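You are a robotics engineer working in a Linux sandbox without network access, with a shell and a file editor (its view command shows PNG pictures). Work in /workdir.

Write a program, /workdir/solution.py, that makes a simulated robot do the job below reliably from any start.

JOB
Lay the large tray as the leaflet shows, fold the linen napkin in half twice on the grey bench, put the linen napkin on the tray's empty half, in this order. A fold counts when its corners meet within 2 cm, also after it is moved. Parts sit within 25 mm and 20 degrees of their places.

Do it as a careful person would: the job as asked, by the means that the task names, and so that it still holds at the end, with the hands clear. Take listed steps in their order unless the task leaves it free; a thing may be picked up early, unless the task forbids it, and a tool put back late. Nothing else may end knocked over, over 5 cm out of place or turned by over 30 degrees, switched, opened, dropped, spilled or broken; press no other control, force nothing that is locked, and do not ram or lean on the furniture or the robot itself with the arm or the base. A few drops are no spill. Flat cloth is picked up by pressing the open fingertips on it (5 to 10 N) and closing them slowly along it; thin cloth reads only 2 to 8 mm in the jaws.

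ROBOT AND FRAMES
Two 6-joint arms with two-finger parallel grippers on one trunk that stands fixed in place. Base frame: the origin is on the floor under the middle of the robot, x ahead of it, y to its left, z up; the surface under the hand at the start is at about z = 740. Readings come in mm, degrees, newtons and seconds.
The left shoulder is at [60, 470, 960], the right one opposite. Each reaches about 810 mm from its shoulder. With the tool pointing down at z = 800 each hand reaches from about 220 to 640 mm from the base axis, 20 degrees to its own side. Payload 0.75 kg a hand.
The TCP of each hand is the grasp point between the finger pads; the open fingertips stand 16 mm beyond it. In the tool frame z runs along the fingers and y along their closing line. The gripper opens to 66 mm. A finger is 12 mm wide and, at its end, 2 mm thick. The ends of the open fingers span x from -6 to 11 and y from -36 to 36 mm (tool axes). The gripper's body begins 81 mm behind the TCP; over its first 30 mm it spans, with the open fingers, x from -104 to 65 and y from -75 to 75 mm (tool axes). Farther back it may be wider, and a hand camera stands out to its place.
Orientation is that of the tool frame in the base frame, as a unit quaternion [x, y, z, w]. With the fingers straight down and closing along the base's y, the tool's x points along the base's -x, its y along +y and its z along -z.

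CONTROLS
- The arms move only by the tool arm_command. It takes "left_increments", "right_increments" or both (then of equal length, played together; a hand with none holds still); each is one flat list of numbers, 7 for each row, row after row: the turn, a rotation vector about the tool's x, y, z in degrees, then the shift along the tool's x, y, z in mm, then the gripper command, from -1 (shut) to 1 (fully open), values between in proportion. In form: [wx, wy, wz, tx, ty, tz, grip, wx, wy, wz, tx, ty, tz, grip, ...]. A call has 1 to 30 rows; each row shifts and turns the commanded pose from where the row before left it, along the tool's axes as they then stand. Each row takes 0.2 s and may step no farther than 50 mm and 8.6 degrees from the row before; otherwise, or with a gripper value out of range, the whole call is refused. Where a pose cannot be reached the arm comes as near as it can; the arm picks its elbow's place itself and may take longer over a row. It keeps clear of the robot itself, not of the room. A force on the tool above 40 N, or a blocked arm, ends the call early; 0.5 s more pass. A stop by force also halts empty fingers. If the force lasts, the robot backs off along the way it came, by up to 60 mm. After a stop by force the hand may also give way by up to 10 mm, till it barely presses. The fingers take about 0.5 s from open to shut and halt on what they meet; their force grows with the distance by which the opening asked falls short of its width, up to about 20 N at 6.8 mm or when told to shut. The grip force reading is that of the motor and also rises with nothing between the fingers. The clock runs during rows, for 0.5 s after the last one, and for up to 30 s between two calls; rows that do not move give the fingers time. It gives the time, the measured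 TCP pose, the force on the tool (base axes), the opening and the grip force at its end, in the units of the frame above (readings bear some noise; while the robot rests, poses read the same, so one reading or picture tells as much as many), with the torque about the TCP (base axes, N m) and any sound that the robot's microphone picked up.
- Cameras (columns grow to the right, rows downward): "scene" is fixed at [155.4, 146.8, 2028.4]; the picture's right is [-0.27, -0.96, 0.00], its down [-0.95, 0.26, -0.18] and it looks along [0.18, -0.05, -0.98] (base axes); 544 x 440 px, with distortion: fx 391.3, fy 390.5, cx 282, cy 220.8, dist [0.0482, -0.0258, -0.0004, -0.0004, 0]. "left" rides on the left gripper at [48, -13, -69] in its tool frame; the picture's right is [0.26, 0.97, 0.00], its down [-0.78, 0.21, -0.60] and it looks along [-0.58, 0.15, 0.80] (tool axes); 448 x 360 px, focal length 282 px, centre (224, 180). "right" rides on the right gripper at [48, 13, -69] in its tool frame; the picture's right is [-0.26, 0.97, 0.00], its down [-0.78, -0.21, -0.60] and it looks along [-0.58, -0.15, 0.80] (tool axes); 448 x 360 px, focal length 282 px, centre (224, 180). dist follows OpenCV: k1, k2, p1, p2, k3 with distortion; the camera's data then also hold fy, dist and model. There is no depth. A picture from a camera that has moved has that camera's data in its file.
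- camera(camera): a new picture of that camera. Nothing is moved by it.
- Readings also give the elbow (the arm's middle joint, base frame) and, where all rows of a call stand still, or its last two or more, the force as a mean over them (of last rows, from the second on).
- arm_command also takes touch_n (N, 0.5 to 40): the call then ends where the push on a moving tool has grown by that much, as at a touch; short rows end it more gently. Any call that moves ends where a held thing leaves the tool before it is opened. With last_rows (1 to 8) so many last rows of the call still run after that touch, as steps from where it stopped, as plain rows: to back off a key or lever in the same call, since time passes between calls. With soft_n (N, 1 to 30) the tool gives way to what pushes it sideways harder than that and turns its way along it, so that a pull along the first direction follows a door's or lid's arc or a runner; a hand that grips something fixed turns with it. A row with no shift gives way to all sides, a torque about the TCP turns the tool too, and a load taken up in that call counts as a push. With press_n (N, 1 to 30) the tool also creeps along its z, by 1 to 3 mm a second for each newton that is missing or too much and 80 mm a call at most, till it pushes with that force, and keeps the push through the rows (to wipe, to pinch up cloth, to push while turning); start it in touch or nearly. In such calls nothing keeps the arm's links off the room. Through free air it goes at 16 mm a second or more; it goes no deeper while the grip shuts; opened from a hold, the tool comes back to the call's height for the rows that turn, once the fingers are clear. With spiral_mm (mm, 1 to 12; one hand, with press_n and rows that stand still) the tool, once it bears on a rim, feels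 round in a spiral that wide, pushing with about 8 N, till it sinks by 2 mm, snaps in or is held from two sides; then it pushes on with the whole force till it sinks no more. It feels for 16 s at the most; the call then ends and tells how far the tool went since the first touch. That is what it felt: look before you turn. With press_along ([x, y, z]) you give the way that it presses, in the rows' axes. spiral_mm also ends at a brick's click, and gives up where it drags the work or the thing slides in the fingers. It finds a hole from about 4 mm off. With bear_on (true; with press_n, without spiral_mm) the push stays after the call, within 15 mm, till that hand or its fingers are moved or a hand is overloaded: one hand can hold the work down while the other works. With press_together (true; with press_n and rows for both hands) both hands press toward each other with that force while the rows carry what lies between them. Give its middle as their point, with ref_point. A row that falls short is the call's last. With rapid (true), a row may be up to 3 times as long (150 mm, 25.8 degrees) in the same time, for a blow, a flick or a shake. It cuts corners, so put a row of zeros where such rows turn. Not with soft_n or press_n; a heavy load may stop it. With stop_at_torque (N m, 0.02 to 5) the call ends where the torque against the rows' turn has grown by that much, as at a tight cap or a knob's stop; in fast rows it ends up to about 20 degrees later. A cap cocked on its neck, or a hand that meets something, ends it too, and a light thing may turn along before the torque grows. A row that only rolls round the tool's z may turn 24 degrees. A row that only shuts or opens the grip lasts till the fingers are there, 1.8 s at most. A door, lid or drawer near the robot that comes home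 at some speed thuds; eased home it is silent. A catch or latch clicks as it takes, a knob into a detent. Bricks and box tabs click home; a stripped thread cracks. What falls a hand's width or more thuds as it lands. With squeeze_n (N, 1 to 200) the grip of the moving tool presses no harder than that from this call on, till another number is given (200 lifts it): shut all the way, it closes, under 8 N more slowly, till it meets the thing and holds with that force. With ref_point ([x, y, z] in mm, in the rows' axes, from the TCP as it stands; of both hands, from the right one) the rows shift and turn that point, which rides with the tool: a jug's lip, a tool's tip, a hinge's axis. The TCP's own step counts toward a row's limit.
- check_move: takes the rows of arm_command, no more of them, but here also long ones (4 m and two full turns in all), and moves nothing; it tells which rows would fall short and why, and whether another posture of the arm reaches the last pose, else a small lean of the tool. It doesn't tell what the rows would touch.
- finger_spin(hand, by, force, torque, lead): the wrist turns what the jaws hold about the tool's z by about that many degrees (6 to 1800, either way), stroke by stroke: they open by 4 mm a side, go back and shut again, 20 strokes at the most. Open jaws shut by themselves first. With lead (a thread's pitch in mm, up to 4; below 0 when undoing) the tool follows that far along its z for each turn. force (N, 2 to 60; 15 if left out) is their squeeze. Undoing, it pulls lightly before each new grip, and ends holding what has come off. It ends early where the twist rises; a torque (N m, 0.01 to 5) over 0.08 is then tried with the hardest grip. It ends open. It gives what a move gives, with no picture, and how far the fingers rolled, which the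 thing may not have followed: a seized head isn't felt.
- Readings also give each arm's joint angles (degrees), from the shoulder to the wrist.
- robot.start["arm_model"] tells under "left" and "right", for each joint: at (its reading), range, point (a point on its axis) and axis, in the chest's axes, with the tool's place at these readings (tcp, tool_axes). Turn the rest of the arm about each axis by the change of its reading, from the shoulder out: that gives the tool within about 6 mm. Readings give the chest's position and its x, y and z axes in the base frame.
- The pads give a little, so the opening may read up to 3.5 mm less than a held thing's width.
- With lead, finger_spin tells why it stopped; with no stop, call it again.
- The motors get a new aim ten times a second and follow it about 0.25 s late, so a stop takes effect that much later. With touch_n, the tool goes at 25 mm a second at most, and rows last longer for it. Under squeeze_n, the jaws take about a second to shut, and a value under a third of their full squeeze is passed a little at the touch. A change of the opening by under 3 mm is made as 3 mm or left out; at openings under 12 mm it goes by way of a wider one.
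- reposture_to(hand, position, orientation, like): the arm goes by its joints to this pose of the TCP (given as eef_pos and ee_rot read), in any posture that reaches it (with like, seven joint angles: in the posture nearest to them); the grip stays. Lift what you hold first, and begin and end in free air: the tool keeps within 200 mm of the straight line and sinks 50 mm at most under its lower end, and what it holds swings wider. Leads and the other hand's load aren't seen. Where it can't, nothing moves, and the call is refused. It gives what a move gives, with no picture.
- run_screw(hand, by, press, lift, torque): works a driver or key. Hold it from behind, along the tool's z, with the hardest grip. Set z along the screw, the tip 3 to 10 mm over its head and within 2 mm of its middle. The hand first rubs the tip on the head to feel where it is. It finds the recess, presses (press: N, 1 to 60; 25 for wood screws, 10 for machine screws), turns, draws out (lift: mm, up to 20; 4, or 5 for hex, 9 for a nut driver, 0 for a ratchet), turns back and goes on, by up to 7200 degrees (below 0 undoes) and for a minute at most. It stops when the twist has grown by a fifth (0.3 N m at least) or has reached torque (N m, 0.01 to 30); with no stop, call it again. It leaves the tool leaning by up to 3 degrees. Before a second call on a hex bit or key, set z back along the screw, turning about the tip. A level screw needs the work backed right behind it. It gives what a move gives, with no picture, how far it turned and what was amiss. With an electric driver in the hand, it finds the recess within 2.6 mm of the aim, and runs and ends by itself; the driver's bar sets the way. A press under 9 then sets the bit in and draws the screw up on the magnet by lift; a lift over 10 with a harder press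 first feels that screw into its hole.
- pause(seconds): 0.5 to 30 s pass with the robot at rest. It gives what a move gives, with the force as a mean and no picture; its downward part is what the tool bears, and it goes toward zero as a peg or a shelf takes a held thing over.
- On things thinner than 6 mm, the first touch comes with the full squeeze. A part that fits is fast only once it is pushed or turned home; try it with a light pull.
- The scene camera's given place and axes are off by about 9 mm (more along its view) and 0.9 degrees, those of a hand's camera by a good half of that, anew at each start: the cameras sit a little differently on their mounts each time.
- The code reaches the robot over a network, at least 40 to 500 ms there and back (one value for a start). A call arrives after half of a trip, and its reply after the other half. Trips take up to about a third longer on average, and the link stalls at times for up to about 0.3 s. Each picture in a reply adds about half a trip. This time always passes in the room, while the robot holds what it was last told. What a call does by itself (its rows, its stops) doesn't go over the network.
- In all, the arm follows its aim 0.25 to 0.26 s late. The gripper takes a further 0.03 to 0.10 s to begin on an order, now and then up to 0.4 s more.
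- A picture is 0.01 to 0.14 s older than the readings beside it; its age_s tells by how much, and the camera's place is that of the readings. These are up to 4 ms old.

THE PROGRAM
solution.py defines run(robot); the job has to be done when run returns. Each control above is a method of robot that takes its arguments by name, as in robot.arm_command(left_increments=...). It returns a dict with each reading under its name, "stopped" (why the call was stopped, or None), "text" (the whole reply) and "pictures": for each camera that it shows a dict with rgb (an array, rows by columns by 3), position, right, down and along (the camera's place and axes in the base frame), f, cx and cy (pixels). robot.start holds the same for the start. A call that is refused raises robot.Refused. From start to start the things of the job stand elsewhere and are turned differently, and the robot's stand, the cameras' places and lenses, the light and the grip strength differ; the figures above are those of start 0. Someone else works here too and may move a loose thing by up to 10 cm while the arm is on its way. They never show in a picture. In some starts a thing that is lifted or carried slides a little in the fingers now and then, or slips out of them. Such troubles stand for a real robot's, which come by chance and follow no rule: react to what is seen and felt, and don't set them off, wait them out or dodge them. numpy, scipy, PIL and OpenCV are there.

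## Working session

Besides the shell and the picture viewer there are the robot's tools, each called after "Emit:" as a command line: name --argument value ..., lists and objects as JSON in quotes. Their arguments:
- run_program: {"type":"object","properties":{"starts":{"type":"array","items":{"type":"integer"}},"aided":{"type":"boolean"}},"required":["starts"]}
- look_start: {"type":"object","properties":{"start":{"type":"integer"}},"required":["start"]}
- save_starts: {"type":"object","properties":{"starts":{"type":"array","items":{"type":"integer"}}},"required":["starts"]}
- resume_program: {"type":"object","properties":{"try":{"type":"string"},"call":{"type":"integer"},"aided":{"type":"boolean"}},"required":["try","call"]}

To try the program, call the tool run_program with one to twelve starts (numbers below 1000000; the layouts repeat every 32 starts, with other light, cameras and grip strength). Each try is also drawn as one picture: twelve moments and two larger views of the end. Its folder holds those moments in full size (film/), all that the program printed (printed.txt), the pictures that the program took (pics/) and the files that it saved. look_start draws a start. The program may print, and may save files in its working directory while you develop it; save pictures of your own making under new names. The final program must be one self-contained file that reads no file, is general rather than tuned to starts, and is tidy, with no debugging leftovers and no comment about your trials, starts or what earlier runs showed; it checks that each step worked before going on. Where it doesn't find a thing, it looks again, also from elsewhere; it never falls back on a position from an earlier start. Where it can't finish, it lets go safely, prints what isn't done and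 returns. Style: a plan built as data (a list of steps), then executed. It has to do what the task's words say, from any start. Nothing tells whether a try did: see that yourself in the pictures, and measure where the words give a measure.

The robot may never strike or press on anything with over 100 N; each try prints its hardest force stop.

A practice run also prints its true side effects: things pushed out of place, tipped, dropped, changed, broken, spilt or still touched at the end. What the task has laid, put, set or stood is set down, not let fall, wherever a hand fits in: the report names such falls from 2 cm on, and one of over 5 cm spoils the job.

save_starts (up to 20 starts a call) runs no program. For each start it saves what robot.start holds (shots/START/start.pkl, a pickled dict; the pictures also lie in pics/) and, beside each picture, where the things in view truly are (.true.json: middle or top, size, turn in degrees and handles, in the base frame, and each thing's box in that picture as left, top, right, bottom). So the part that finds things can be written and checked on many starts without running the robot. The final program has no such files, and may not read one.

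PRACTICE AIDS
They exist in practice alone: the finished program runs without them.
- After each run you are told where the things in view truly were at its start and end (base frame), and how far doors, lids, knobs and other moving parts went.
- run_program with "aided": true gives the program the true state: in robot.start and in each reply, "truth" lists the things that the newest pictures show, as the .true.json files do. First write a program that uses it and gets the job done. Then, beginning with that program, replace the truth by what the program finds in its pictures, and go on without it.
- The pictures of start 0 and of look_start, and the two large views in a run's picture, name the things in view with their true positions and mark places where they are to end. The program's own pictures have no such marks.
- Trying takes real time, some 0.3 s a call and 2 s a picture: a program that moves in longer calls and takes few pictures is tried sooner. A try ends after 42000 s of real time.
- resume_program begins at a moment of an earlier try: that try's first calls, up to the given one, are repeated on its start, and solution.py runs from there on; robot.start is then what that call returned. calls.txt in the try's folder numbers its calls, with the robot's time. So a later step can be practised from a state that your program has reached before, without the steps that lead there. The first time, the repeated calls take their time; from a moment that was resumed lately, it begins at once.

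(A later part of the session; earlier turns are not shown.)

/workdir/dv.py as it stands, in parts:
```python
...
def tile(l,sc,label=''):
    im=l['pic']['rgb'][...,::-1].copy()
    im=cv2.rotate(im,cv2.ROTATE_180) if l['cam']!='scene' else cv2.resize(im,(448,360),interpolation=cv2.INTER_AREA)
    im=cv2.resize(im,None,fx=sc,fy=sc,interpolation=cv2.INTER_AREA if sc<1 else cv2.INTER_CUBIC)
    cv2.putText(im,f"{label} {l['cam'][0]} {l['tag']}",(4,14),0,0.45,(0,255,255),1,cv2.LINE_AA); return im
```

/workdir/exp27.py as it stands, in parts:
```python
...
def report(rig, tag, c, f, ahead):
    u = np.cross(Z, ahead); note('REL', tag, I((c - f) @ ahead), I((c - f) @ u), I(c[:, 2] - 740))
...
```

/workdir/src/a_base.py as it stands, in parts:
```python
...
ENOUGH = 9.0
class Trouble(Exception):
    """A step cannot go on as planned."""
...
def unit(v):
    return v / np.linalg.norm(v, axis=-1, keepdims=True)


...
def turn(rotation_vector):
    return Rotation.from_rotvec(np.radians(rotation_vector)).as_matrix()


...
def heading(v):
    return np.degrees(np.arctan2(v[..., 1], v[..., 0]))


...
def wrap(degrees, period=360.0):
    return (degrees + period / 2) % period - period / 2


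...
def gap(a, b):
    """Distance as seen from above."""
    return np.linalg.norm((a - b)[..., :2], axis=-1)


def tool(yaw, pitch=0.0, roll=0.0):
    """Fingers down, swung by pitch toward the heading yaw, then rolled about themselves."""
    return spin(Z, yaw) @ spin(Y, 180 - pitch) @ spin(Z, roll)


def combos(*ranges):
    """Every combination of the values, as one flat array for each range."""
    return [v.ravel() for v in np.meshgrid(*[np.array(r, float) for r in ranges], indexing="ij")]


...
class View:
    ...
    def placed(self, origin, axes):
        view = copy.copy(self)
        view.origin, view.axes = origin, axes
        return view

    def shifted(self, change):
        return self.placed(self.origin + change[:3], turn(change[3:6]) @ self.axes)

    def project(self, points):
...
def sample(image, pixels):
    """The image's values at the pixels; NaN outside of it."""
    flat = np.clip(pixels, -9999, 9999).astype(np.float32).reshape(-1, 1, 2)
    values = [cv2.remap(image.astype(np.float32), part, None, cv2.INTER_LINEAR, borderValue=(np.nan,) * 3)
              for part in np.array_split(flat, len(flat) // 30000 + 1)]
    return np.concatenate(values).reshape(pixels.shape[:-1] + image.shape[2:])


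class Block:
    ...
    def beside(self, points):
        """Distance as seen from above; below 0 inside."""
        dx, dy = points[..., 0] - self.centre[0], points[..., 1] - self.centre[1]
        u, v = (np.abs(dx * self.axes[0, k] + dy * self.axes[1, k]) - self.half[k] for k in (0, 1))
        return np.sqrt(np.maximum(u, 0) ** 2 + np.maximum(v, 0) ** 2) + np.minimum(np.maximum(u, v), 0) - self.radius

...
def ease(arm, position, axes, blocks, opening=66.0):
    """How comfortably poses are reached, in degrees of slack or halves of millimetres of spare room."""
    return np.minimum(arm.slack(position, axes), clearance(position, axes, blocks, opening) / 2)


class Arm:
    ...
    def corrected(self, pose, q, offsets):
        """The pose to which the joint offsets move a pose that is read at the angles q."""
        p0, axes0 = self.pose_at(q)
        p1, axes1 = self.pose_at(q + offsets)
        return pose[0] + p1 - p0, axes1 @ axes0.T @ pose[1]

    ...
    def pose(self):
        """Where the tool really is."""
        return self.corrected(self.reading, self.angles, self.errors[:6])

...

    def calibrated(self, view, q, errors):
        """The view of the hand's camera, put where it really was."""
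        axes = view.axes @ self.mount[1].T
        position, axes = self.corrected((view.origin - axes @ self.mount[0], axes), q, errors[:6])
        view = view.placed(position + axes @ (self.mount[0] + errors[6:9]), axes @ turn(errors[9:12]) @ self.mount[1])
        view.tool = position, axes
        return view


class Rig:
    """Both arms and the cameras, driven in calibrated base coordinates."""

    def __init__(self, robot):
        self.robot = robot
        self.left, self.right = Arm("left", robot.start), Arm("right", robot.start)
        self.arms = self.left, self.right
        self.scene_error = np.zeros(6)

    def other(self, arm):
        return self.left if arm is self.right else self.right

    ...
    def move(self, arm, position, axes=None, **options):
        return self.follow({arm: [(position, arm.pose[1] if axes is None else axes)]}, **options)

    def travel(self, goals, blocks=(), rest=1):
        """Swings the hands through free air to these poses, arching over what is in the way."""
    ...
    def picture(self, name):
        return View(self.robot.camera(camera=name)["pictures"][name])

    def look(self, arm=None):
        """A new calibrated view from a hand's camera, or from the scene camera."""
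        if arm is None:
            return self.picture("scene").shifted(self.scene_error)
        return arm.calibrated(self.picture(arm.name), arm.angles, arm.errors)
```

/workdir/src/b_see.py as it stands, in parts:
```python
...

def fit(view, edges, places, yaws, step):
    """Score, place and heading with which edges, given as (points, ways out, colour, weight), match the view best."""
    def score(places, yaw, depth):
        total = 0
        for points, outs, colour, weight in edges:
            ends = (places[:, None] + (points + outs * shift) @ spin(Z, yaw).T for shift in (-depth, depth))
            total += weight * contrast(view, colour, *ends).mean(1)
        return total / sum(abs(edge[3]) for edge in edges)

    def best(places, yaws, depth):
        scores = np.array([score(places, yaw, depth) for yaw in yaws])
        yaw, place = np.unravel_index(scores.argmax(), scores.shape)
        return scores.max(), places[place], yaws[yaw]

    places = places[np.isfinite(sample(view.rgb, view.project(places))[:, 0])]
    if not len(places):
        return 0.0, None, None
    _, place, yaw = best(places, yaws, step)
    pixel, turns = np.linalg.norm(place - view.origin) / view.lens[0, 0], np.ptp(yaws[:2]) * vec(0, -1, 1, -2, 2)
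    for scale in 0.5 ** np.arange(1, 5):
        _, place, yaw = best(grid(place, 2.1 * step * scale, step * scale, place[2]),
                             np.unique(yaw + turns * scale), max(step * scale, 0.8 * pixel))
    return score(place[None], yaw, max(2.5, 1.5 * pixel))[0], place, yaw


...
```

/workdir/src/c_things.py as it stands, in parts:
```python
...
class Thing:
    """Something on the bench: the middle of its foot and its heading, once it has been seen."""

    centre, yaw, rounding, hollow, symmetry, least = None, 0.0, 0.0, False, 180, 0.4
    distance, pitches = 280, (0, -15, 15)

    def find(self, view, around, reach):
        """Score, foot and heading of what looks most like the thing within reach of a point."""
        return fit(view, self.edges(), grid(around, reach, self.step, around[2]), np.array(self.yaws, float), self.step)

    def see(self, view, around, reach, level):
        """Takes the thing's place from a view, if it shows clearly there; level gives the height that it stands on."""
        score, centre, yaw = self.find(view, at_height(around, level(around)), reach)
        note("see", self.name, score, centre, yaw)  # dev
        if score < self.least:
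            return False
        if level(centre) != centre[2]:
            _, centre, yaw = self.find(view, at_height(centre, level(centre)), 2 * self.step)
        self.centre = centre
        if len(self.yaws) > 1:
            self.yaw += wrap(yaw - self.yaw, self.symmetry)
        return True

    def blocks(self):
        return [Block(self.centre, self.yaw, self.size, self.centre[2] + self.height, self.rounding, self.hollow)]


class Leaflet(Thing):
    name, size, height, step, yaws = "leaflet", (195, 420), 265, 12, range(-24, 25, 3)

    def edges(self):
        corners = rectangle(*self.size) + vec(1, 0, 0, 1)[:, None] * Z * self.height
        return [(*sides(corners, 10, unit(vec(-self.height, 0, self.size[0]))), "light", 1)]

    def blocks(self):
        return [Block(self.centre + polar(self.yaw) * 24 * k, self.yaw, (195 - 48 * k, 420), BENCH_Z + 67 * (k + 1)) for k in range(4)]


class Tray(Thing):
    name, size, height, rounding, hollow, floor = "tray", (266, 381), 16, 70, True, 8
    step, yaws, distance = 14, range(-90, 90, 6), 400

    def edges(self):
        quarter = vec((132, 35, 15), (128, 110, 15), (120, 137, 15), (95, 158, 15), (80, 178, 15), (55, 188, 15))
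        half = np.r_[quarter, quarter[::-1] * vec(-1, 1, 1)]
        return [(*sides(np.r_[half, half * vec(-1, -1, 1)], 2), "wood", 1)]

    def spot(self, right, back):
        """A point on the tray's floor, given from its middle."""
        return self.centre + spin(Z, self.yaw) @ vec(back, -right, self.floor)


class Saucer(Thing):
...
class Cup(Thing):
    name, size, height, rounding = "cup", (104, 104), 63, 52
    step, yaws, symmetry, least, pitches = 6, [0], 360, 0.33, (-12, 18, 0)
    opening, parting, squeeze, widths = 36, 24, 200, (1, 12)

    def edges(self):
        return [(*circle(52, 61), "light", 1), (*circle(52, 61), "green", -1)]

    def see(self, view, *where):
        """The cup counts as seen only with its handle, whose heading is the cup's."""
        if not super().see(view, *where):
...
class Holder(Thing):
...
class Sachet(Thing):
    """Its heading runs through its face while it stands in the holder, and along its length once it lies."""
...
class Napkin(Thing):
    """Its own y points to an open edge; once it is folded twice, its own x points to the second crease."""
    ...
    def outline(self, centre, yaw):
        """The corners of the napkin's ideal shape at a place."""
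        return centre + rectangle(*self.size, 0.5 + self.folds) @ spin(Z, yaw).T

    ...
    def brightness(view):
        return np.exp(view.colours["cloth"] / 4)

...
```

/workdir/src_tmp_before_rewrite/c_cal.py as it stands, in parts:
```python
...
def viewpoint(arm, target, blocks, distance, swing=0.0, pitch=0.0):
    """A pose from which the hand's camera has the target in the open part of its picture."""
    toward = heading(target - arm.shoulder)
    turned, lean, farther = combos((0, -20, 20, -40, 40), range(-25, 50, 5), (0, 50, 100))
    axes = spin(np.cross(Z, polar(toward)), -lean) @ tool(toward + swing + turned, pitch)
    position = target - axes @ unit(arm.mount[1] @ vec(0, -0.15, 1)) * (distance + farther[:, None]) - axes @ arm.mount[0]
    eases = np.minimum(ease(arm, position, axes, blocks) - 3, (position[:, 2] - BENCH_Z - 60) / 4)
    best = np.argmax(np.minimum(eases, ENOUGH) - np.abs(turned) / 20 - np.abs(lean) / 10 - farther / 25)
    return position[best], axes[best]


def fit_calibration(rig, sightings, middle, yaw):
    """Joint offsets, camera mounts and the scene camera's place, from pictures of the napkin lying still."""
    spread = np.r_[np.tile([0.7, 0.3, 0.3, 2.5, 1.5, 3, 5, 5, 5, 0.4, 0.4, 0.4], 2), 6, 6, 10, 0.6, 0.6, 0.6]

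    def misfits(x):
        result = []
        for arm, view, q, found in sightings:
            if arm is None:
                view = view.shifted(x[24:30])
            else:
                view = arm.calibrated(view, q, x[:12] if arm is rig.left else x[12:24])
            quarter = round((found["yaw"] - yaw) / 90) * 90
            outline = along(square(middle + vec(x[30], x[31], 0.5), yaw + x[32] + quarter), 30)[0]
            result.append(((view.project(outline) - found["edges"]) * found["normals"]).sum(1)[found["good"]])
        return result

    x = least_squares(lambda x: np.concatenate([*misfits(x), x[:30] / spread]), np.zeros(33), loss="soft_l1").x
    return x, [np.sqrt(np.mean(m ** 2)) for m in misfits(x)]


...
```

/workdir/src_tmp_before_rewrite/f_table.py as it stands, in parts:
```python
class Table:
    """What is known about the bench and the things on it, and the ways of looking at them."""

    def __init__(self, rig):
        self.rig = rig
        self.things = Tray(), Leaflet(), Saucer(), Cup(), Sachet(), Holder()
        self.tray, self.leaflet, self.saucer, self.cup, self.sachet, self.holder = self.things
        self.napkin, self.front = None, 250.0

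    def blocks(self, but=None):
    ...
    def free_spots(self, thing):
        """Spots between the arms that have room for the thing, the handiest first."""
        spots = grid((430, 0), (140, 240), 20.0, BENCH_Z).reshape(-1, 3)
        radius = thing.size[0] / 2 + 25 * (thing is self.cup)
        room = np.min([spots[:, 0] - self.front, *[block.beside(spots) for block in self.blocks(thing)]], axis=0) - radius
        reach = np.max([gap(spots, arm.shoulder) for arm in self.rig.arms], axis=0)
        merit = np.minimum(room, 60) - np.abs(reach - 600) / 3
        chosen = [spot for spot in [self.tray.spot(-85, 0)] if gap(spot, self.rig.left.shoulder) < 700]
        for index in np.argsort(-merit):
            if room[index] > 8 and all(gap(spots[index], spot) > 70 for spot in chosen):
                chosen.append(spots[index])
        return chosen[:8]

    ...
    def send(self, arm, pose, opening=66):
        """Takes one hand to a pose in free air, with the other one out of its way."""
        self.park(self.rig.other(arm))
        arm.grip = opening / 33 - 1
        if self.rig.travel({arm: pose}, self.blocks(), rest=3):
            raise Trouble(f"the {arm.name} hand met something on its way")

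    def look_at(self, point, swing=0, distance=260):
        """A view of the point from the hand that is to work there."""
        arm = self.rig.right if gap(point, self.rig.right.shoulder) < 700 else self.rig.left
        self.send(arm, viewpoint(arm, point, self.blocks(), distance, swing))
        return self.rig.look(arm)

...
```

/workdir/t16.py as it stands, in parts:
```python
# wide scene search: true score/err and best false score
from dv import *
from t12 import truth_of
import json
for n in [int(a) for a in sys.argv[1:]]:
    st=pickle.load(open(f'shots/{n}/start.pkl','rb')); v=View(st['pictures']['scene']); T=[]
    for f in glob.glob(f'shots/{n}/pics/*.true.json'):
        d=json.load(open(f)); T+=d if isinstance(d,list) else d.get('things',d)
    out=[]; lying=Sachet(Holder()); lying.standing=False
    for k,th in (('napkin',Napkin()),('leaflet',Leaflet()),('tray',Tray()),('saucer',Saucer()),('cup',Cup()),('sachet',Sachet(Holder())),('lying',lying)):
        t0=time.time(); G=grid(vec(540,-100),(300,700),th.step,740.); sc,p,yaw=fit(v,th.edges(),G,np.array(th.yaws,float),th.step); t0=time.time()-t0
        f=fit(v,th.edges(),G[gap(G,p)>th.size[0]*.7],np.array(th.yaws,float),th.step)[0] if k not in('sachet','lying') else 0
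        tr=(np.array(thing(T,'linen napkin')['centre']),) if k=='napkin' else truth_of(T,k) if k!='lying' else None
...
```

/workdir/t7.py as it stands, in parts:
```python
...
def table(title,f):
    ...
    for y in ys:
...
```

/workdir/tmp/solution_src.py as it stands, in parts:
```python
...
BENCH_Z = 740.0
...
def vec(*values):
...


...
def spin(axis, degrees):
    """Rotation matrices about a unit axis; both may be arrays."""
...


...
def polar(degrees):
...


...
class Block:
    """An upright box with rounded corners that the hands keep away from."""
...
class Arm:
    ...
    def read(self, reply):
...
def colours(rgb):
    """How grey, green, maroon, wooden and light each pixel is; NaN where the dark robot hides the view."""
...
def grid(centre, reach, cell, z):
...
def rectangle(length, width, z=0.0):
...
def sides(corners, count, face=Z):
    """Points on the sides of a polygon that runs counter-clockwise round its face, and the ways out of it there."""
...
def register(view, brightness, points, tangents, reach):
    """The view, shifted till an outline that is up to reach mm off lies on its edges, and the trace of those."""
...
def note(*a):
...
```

View /workdir/tmp/a.png

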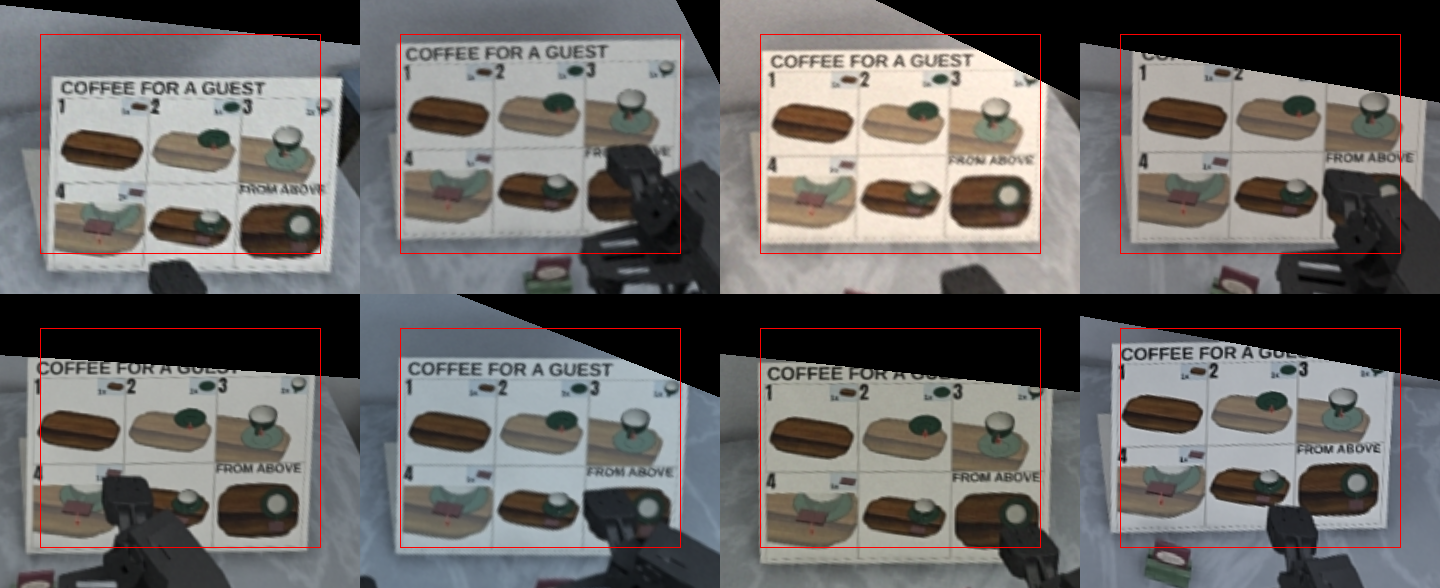

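```bash
cd /workdir && python3 - <<'E'
s=open('src/c_things.py').read()
old=s[s.index('class Leaflet'):s.index('class Tray')]
new='''class Leaflet(Thing):
    name, size, height, step, yaws, least = "leaflet", (195, 420), 265, 16, range(-24, 25, 4), 0.25
    distance, pitches = 520, (25, 10, 35)

    def edges(self):
        """A white sheet that leans back and shows six pictures of the tray."""
        face, foot = spin(Y, -63.0), -X * self.size[0] / 2

        def patch(up, left, height, width, count):
            return sides(foot + (rectangle(height, width) + vec(up, left, 0)) @ face.T, count, face[:, 2])
        pictures = [patch(up, left, 56, 112, 2) for up in (62, 185) for left in (-135, 0, 135)]
        return [(*patch(148, 0, 297, 420, 8), "light", 1), (*map(np.concatenate, zip(*pictures)), "wood", 3)]

    def blocks(self):
        return [Block(self.centre + polar(self.yaw) * 17 * k, self.yaw, (195 - 34 * k, 420), BENCH_Z + 67 * (k + 1)) for k in range(4)]


'''
open('src/c_things.py','w').write(s.replace(old,new))
s=open('t16.py').read()
s=s.replace("        t0=time.time(); G=","        if os.environ.get('K') and k not in os.environ['K']: continue\n        t0=time.time(); G=").replace("import json","import json,os")
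open('t16.py','w').write(s)
E
K=leaflet python3 t16.py 0 1 2 3 4 5 6 7 8 9 10 11 12 13 14 15 32 33 34 35 36 37 38 39 40 41 42 43 44 45 46 47 | paste - - - -
```

```text
0 leaf 0.42/0.26 e13 0.6s	1 leaf 0.38/0.22 e43	2 leaf 0.42/0.24 @799,-179	3 leaf 0.37/0.25 e31
4 leaf 0.38/0.24 @801,-415	5 leaf 0.44/0.28 @802,-352	6 leaf 0.41/0.24 @845,-453	7 leaf 0.38/0.24 @794,-476
8 leaf 0.25/0.20 e32	9 leaf 0.14/0.18 @753,-266	10 leaf 0.31/0.18 e21	11 leaf 0.34/0.23 e6
12 leaf 0.31/0.21 e11	13 leaf 0.36/0.21 e38	14 leaf 0.32/0.17 @785,-330	15 leaf 0.31/0.15 @848,-249
32 leaf 0.37/0.14 e22	33 leaf 0.34/0.23 e29	34 leaf 0.33/0.20 @813,-172	35 leaf 0.38/0.24 @793,-156
36 leaf 0.31/0.23 @819,-412	37 leaf 0.31/0.20 @795,-350	38 leaf 0.32/0.23 e37	39 leaf 0.41/0.26 e17
40 leaf 0.38/0.22 @819,-331	41 leaf 0.44/0.24 @833,-296	42 leaf 0.30/0.20 e53	43 leaf 0.37/0.22 e35
44 leaf 0.32/0.16 @833,-338	45 leaf 0.30/0.17 @826,-411	46 leaf 0.38/0.24 e7	47 leaf 0.29/0.22 @806,-259
```

```bash
cd /workdir && python3 - <<'E'
s=open('src/b_see.py').read()
s=s.replace('def fit(view, edges, places, yaws, step):','def fit(view, edges, places, yaws, step, slop):')
s=s.replace('''max(step * scale, 0.8 * pixel))
    return score(place[None], yaw, max(2.5, 1.5 * pixel))[0], place, yaw''','''max(step * scale, 0.8 * pixel, slop / 2))
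    return score(place[None], yaw, max(slop, 1.5 * pixel))[0], place, yaw''')
open('src/b_see.py','w').write(s)
s=open('src/c_things.py').read()
s=s.replace("    distance, pitches = 280, (0, -15, 15)\n","    distance, pitches, slop = 280, (0, -15, 15), 2.5\n")
s=s.replace("np.array(self.yaws, float), self.step)","np.array(self.yaws, float), self.step, self.slop)")
s=s.replace("    distance, pitches = 520, (25, 10, 35)","    distance, pitches, slop = 520, (25, 10, 35), 14")
open('src/c_things.py','w').write(s)
s=open('t16.py').read().replace("th.step)[0]","th.step,th.slop)[0]").replace("float),th.step);","float),th.step,th.slop);")
open('t16.py','w').write(s)
E
K=leaflet python3 t16.py 0 1 2 3 4 5 6 7 8 9 10 11 12 13 14 15 32 33 34 35 36 37 38 39 40 41 42 43 44 45 46 47 | paste - - - -
```

```text
0 leaf 0.52/0.27 e17 0.7s	1 leaf 0.47/0.23 e42	2 leaf 0.52/0.35 @795,-178	3 leaf 0.53/0.32 e23
4 leaf 0.54/0.36 @798,-414	5 leaf 0.52/0.37 @799,-350	6 leaf 0.49/0.36 @842,-452	7 leaf 0.53/0.33 @784,-476
8 leaf 0.41/0.27 e33	9 leaf 0.19/0.31 @749,-269	10 leaf 0.48/0.23 e22	11 leaf 0.38/0.32 e7
12 leaf 0.44/0.33 e17	13 leaf 0.50/0.33 e34	14 leaf 0.50/0.27 @782,-328	15 leaf 0.41/0.22 @849,-249
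32 leaf 0.47/0.19 e22	33 leaf 0.41/0.36 e28	34 leaf 0.50/0.32 @816,-174	35 leaf 0.48/0.37 @788,-156
36 leaf 0.48/0.31 @820,-414	37 leaf 0.48/0.32 @801,-350	38 leaf 0.47/0.35 e37	39 leaf 0.51/0.31 e17
40 leaf 0.53/0.26 @815,-330	41 leaf 0.54/0.27 @832,-298	42 leaf 0.48/0.29 e50	43 leaf 0.49/0.30 e33
44 leaf 0.48/0.30 @823,-340	45 leaf 0.54/0.25 @821,-410	46 leaf 0.53/0.34 e5	47 leaf 0.50/0.30 @805,-262
```

```bash
cd /workdir && sed -i 's/265, 16, range(-24, 25, 4), 0.25/265, 16, range(-24, 25, 4), 0.36/; s/6, \[0\], 360, 0.33,/6, [0], 360, 0.35,/' src/c_things.py && cat > src/d_table.py <<'E'


def park_pose(arm):
    return vec(200, arm.shoulder[1], 1060), tool(0)


def viewpoint(arm, target, blocks, distance, swing, pitch):
    """A pose from which the hand's camera has the target in the open part of its picture."""
    toward = heading(target - arm.shoulder)
    turned, lean, farther = combos((0, -20, 20, -40, 40), range(-25, 60, 5), (0, 50, 100))
    axes = spin(np.cross(Z, polar(toward)), -lean) @ tool(toward + swing + turned, pitch)
    position = target - axes @ unit(arm.mount[1] @ vec(0, -0.15, 1)) * (distance + farther[:, None]) - axes @ arm.mount[0]
    eases = np.minimum(ease(arm, position, axes, blocks) - 3, (position[:, 2] - BENCH_Z - 60) / 4)
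    best = np.argmax(np.minimum(eases, ENOUGH) - np.abs(turned) / 20 - np.abs(lean) / 10 - farther / 25)
    return position[best], axes[best]


class Table:
    """What is known about the bench and the things on it, and the ways of looking at them."""

    MIDDLE, REACH = vec(540, -80, BENCH_Z), (310, 660)

    def __init__(self, rig):
        self.rig = rig
        self.tray, self.leaflet, self.saucer, self.cup, self.holder, self.napkin = Tray(), Leaflet(), Saucer(), Cup(), Holder(), Napkin()
        self.sachet = Sachet(self.holder)
        self.solids = self.leaflet, self.tray, self.saucer, self.cup, self.sachet, self.holder
        self.front = None

    def blocks(self, but=None):
        return [block for thing in self.solids if thing is not but and thing.centre is not None for block in thing.blocks()]

    def level(self, thing, point):
        """The height of what the thing would stand on at this point."""
        tray, saucer = self.tray, self.saucer
        on_tray = thing is not tray and tray.centre is not None and tray.blocks()[0].beside(point) < 0
        on_saucer = thing is self.cup and saucer.centre is not None and gap(point, saucer.centre) < 45
        return BENCH_Z + tray.floor * on_tray + saucer.well * on_saucer

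    def free_spots(self, thing):
        """Spots between the arms that have room for the thing, the handiest first."""
        spots = grid((430, 0), (140, 240), 20.0, BENCH_Z)
        radius = thing.size[0] / 2 + 25 * (thing is self.cup)
        room = np.min([spots[:, 0] - self.front, *[block.beside(spots) for block in self.blocks(thing)]], axis=0) - radius
        reach = np.max([gap(spots, arm.shoulder) for arm in self.rig.arms], axis=0)
        off_cloth = np.minimum(self.napkin.blocks()[0].beside(spots), radius)
        chosen = [spot for spot in [self.tray.spot(-85, 0)] if gap(spot, self.rig.left.shoulder) < 700]
        for index in np.argsort(np.abs(reach - 600) / 3 - np.minimum(room, 60) - np.maximum(off_cloth, 0) / 2):
            if room[index] > 8 and all(gap(spots[index], spot) > 70 for spot in chosen):
                chosen.append(spots[index])
        return chosen[:8]

    def park(self, *arms):
        away = {arm: park_pose(arm) for arm in arms if np.linalg.norm(arm.pose[0] - park_pose(arm)[0]) > 30}
        if away:
            self.rig.travel(away, self.blocks(), rest=2)

    def send(self, arm, pose, opening=66):
        """Takes one hand to a pose in free air, with the other one out of its way."""
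        self.park(self.rig.other(arm))
        arm.grip = opening / 33 - 1
        for _ in range(2):
            if not self.rig.travel({arm: pose}, self.blocks(), rest=3):
                return
            self.rig.move(arm, arm.pose[0] + Z * 40)
        raise Trouble(f"the {arm.name} hand met something on its way")

    def look_at(self, point, distance, swing, pitch):
        """A view of the point from the hand that is to work there."""
        arm = self.rig.right if gap(point, self.rig.right.shoulder) < 700 or point[1] < 0 else self.rig.left
        self.send(arm, viewpoint(arm, point, self.blocks(), distance, swing, pitch))
        return self.rig.look(arm)

    def overview(self):
        self.park(*self.rig.arms)
        return self.rig.look()

    def see(self, thing, view, around, reach):
        return thing.see(view, around, reach, lambda point: self.level(thing, point))

    def spots(self, thing, view, around, reach):
        """Whether the view shows where the thing is, if not yet all about it."""
        before = thing.centre
        self.see(thing, view, around, reach)
        return thing.centre is not before

    def search(self, thing, overview):
        """Looks for a thing all over the bench: in the overview, then from the hands."""
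        if self.spots(thing, overview, self.MIDDLE, self.REACH):
            return
        for x, y in ((640, -330), (420, -330), (640, 0), (420, 0), (640, 330), (420, 330)):
            point = vec(x, y, BENCH_Z)
            if self.spots(thing, self.look_at(point, 480, 0, thing.pitches[0]), point, 280):
                return
        raise Trouble(f"the {thing.name} is nowhere to be seen")

    def locate(self, thing):
        """Takes a close look at a thing, from other sides too, and searches for it if it has gone."""
        TAG[0] = "locate " + thing.name  # dev
        for again in (False, True):
            if again:
                self.search(thing, self.overview())
            for swing, pitch in zip((0, 35, -35), thing.pitches):
                view = self.look_at(thing.centre + Z * thing.height / 2, thing.distance, swing, pitch)
                if self.see(thing, view, thing.centre, 130):
                    report(self, thing)  # dev
                    return
        raise Trouble(f"the {thing.name} cannot be made out")


class Sighting:
    """The napkin's edges in an uncalibrated picture, with the joint angles at which a hand took it."""

    def __init__(self, rig, arm, napkin, reach):
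        self.arm, self.angles = arm, arm and arm.angles
        self.view = rig.picture(arm.name if arm else "scene")
        score, centre, yaw = napkin.find(self.view, napkin.centre, reach)
        self.clear = score > napkin.least
        if self.clear:
            points, outs = sides(napkin.outline(centre, napkin.yaw + wrap(yaw - napkin.yaw, 90)), 30)
            self.trace = register(self.view, napkin.brightness(self.view), points, np.cross(Z, outs), 20)[1]
            self.clear = np.sort(self.trace.good.reshape(4, -1).sum(1))[1] > 5 and self.trace.good.sum() > 45
        note("sighting", score, centre, yaw, self.clear)  # dev


def fingertips():
    """Points on the outline of the open fingertips in the tool frame, and the way along it there."""
    corners = vec((-7.9, 34.3, -2), (-2.3, 33, 16.5), (8.05, 33, 16.5), (14.1, 33, -2))
    t = np.linspace(0.2, 0.8, 6)[:, None]
    points = (corners[:-1, None] * (1 - t) + corners[1:, None] * t).reshape(-1, 3)
    tangents, mirror = np.repeat(unit(np.diff(corners, axis=0)), 6, axis=0), vec(1, -1, 1)
    return np.r_[points, points * mirror], np.r_[tangents, -tangents * mirror]


def fit_calibration(rig, napkin, sightings):
    """Joint offsets, camera mounts, the scene camera's place and the napkin's; and the worst misfit in pixels."""
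    spread = np.r_[np.tile([0.7, 0.3, 0.3, 2.5, 1.5, 3, 5, 5, 5, 0.4, 0.4, 0.4], 2), 6, 6, 10, 0.6, 0.6, 0.6]
    own = {rig.left: slice(0, 12), rig.right: slice(12, 24), None: slice(24, 30)}
    tips, tangents = fingertips()
    views = {arm: [s.view for s in sightings if s.arm is arm] for arm in rig.arms}
    fingers = {}

    def misfits(x):
        points = sides(napkin.outline(napkin.centre + vec(*x[30:32], 0), napkin.yaw + x[32]), 30)[0]
        return [s.trace.misfit(s.arm.calibrated(s.view, s.angles, x[own[s.arm]]) if s.arm else s.view.shifted(x[own[None]]), points)
                for s in sightings] + [trace.misfit(arm.mounted(views[arm][0], x[own[arm]]), tips) for arm, trace in fingers.items()]

    def solve(x):
        return least_squares(lambda x: np.concatenate([*misfits(x), x[:30] / spread]), x, loss="soft_l1").x

    x = solve(np.zeros(33))
    note("napkin only", x, [round(np.sqrt(np.mean(m ** 2)), 2) for m in misfits(x)])  # dev
    for arm in rig.arms:
        brightest = np.max([cv2.GaussianBlur(view.rgb.mean(2), (0, 0), 0.7) for view in views[arm]], axis=0)
        trace = register(arm.mounted(views[arm][0], x[own[arm]]), brightest, tips, tangents, 4.5)[1]
        if trace.good.sum() > 20:
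            fingers[arm] = trace
    x = solve(x)
    note("with fingers", x, [round(np.sqrt(np.mean(m ** 2)), 2) for m in misfits(x)], [int(t.good.sum()) for t in fingers.values()])  # dev
    return x, max(np.sqrt(np.mean(m ** 2)) for m in misfits(x))


def calibrate(table):
    """Finds the errors of both arms and of all cameras from pictures of the napkin lying still."""
    rig, napkin = table.rig, table.napkin
    for _ in range(3):
        overview = table.overview()
        table.search(napkin, overview)
        table.spots(table.leaflet, overview, table.MIDDLE, table.REACH)
        table.park(*rig.arms)
        TAG[0] = "calibrate"  # dev
        sightings = [Sighting(rig, None, napkin, 80)]
        for arm in rig.arms:
            for swing, pitch in ((0, 28), (60, 0), (0, 0), (-60, 0)):
                table.send(arm, viewpoint(arm, napkin.centre, table.blocks(), 400, swing * arm.side, pitch))
                sightings.append(Sighting(rig, arm, napkin, 110))
        table.park(*rig.arms)
        sightings = [s for s in (*sightings, Sighting(rig, None, napkin, 130)) if s.clear]
        if all(sum(s.arm is arm for s in sightings) > 2 for arm in rig.arms):
            x, misfit = fit_calibration(rig, napkin, sightings)
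            if misfit < 0.9:
                rig.left.errors, rig.right.errors, rig.scene_error = x[:12], x[12:24], x[24:30]
                napkin.centre, napkin.yaw = napkin.centre + vec(*x[30:32], 0), napkin.yaw + x[32]
                return
    raise Trouble("the pictures of the napkin do not agree")


def survey(table):
    """Finds every thing, and the front edge of the bench."""
    TAG[0] = "survey"  # dev
    overview = table.overview()
    strip = grid((230, 0), (100, 200), 5.0, BENCH_Z)
    grey = np.nan_to_num(sample(overview.colours["grey"], overview.project(strip))).reshape(41, -1).mean(1)
    table.front = strip.reshape(41, -1, 3)[np.argmax(np.cumsum(0.3 - grey)), 0, 0] + 2.5
    note("front", table.front)  # dev
    for thing in table.solids[:-1]:
        table.search(thing, overview)
    table.locate(table.leaflet)
    table.locate(table.tray)
E
python3 - <<'E'
s=open('/workdir/src/a_base.py').read()
old=s[s.index('    def calibrated(self'):s.index('class Rig')]
new='''    def mounted(self, view, errors):
        """The view of the hand's camera in the tool frame."""
        return view.placed(self.mount[0] + errors[6:9], turn(errors[9:12]) @ self.mount[1])

    def calibrated(self, view, q, errors):
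        """The view of the hand's camera, put where it really was."""
        axes = view.axes @ self.mount[1].T
        position, axes = self.corrected((view.origin - axes @ self.mount[0], axes), q, errors[:6])
        view = self.mounted(view, errors)
        return view.placed(position + axes @ view.origin, axes @ view.axes)


'''
open('/workdir/src/a_base.py','w').write(s.replace(old,new))
E
cat an16.py | head -30; sed -n 1,40p an12.py
```

```text
from dv import *
ims=[]
for s,L in logs('027'):
    for tag in ('end1','end2','end3'):
        l=[l for l in L if l['tag']==tag and l['cam']=='right']
        if not l: ims.append(np.zeros((321,321,3),np.uint8)); continue
        l=l[0]; t=thing(l['truth'],'linen napkin'); v=view_of(l); R=160 if tag=='end1' else 110; c=R/160
        g=grid(t['centre'],R+.01,c,742.+8*(tag=='end3')).reshape(321,321,3)[::-1,::-1]
        im=np.nan_to_num(sample(v.rgb,v.project(g)))[...,::-1].astype(np.uint8).copy()
        for k,p in enumerate(np.array(t['own_corners'])): cv2.circle(im,(int(160-(p[1]-t['centre'][1])/c),int(160-(p[0]-t['centre'][0])/c)),2,[(0,0,255),(0,200,0),(255,0,0),(255,0,255)][k],-1)
        cv2.putText(im,f'{s} {tag}',(3,12),0,.45,(0,255,255)); ims.append(im)
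sheet(ims,6,'tmp/a.png')
from dv import *
NAMES={'saucer':'green saucer','cup':'green cup','sachet':'sugar sachet'}
for s,L in logs(sys.argv[1]):
    out=[]; cur=None
    for i,l in enumerate(L):
        if l['tag'].startswith('hover'): cur=l['tag'].split()[-1]
        if l['tag'] in ('shut','over','down'):
            t=thing(l['truth'],NAMES[cur]); a=arm_of(l); p,m=a.pose
            if not t: continue
            rel=(np.array(t['centre'])-p)@m
            if l['tag']=='shut': r0=rel; z0=t['centre'][2]-p[2]; w0=a.width
            elif l['tag']=='over': out.append(f"{cur[:3]}/{l['cam'][0]} d={np.round(rel-r0).astype(int)} tilt{t['tilt']} w{w0}>{a.width}")
    print(s,' | '.join(out))
```

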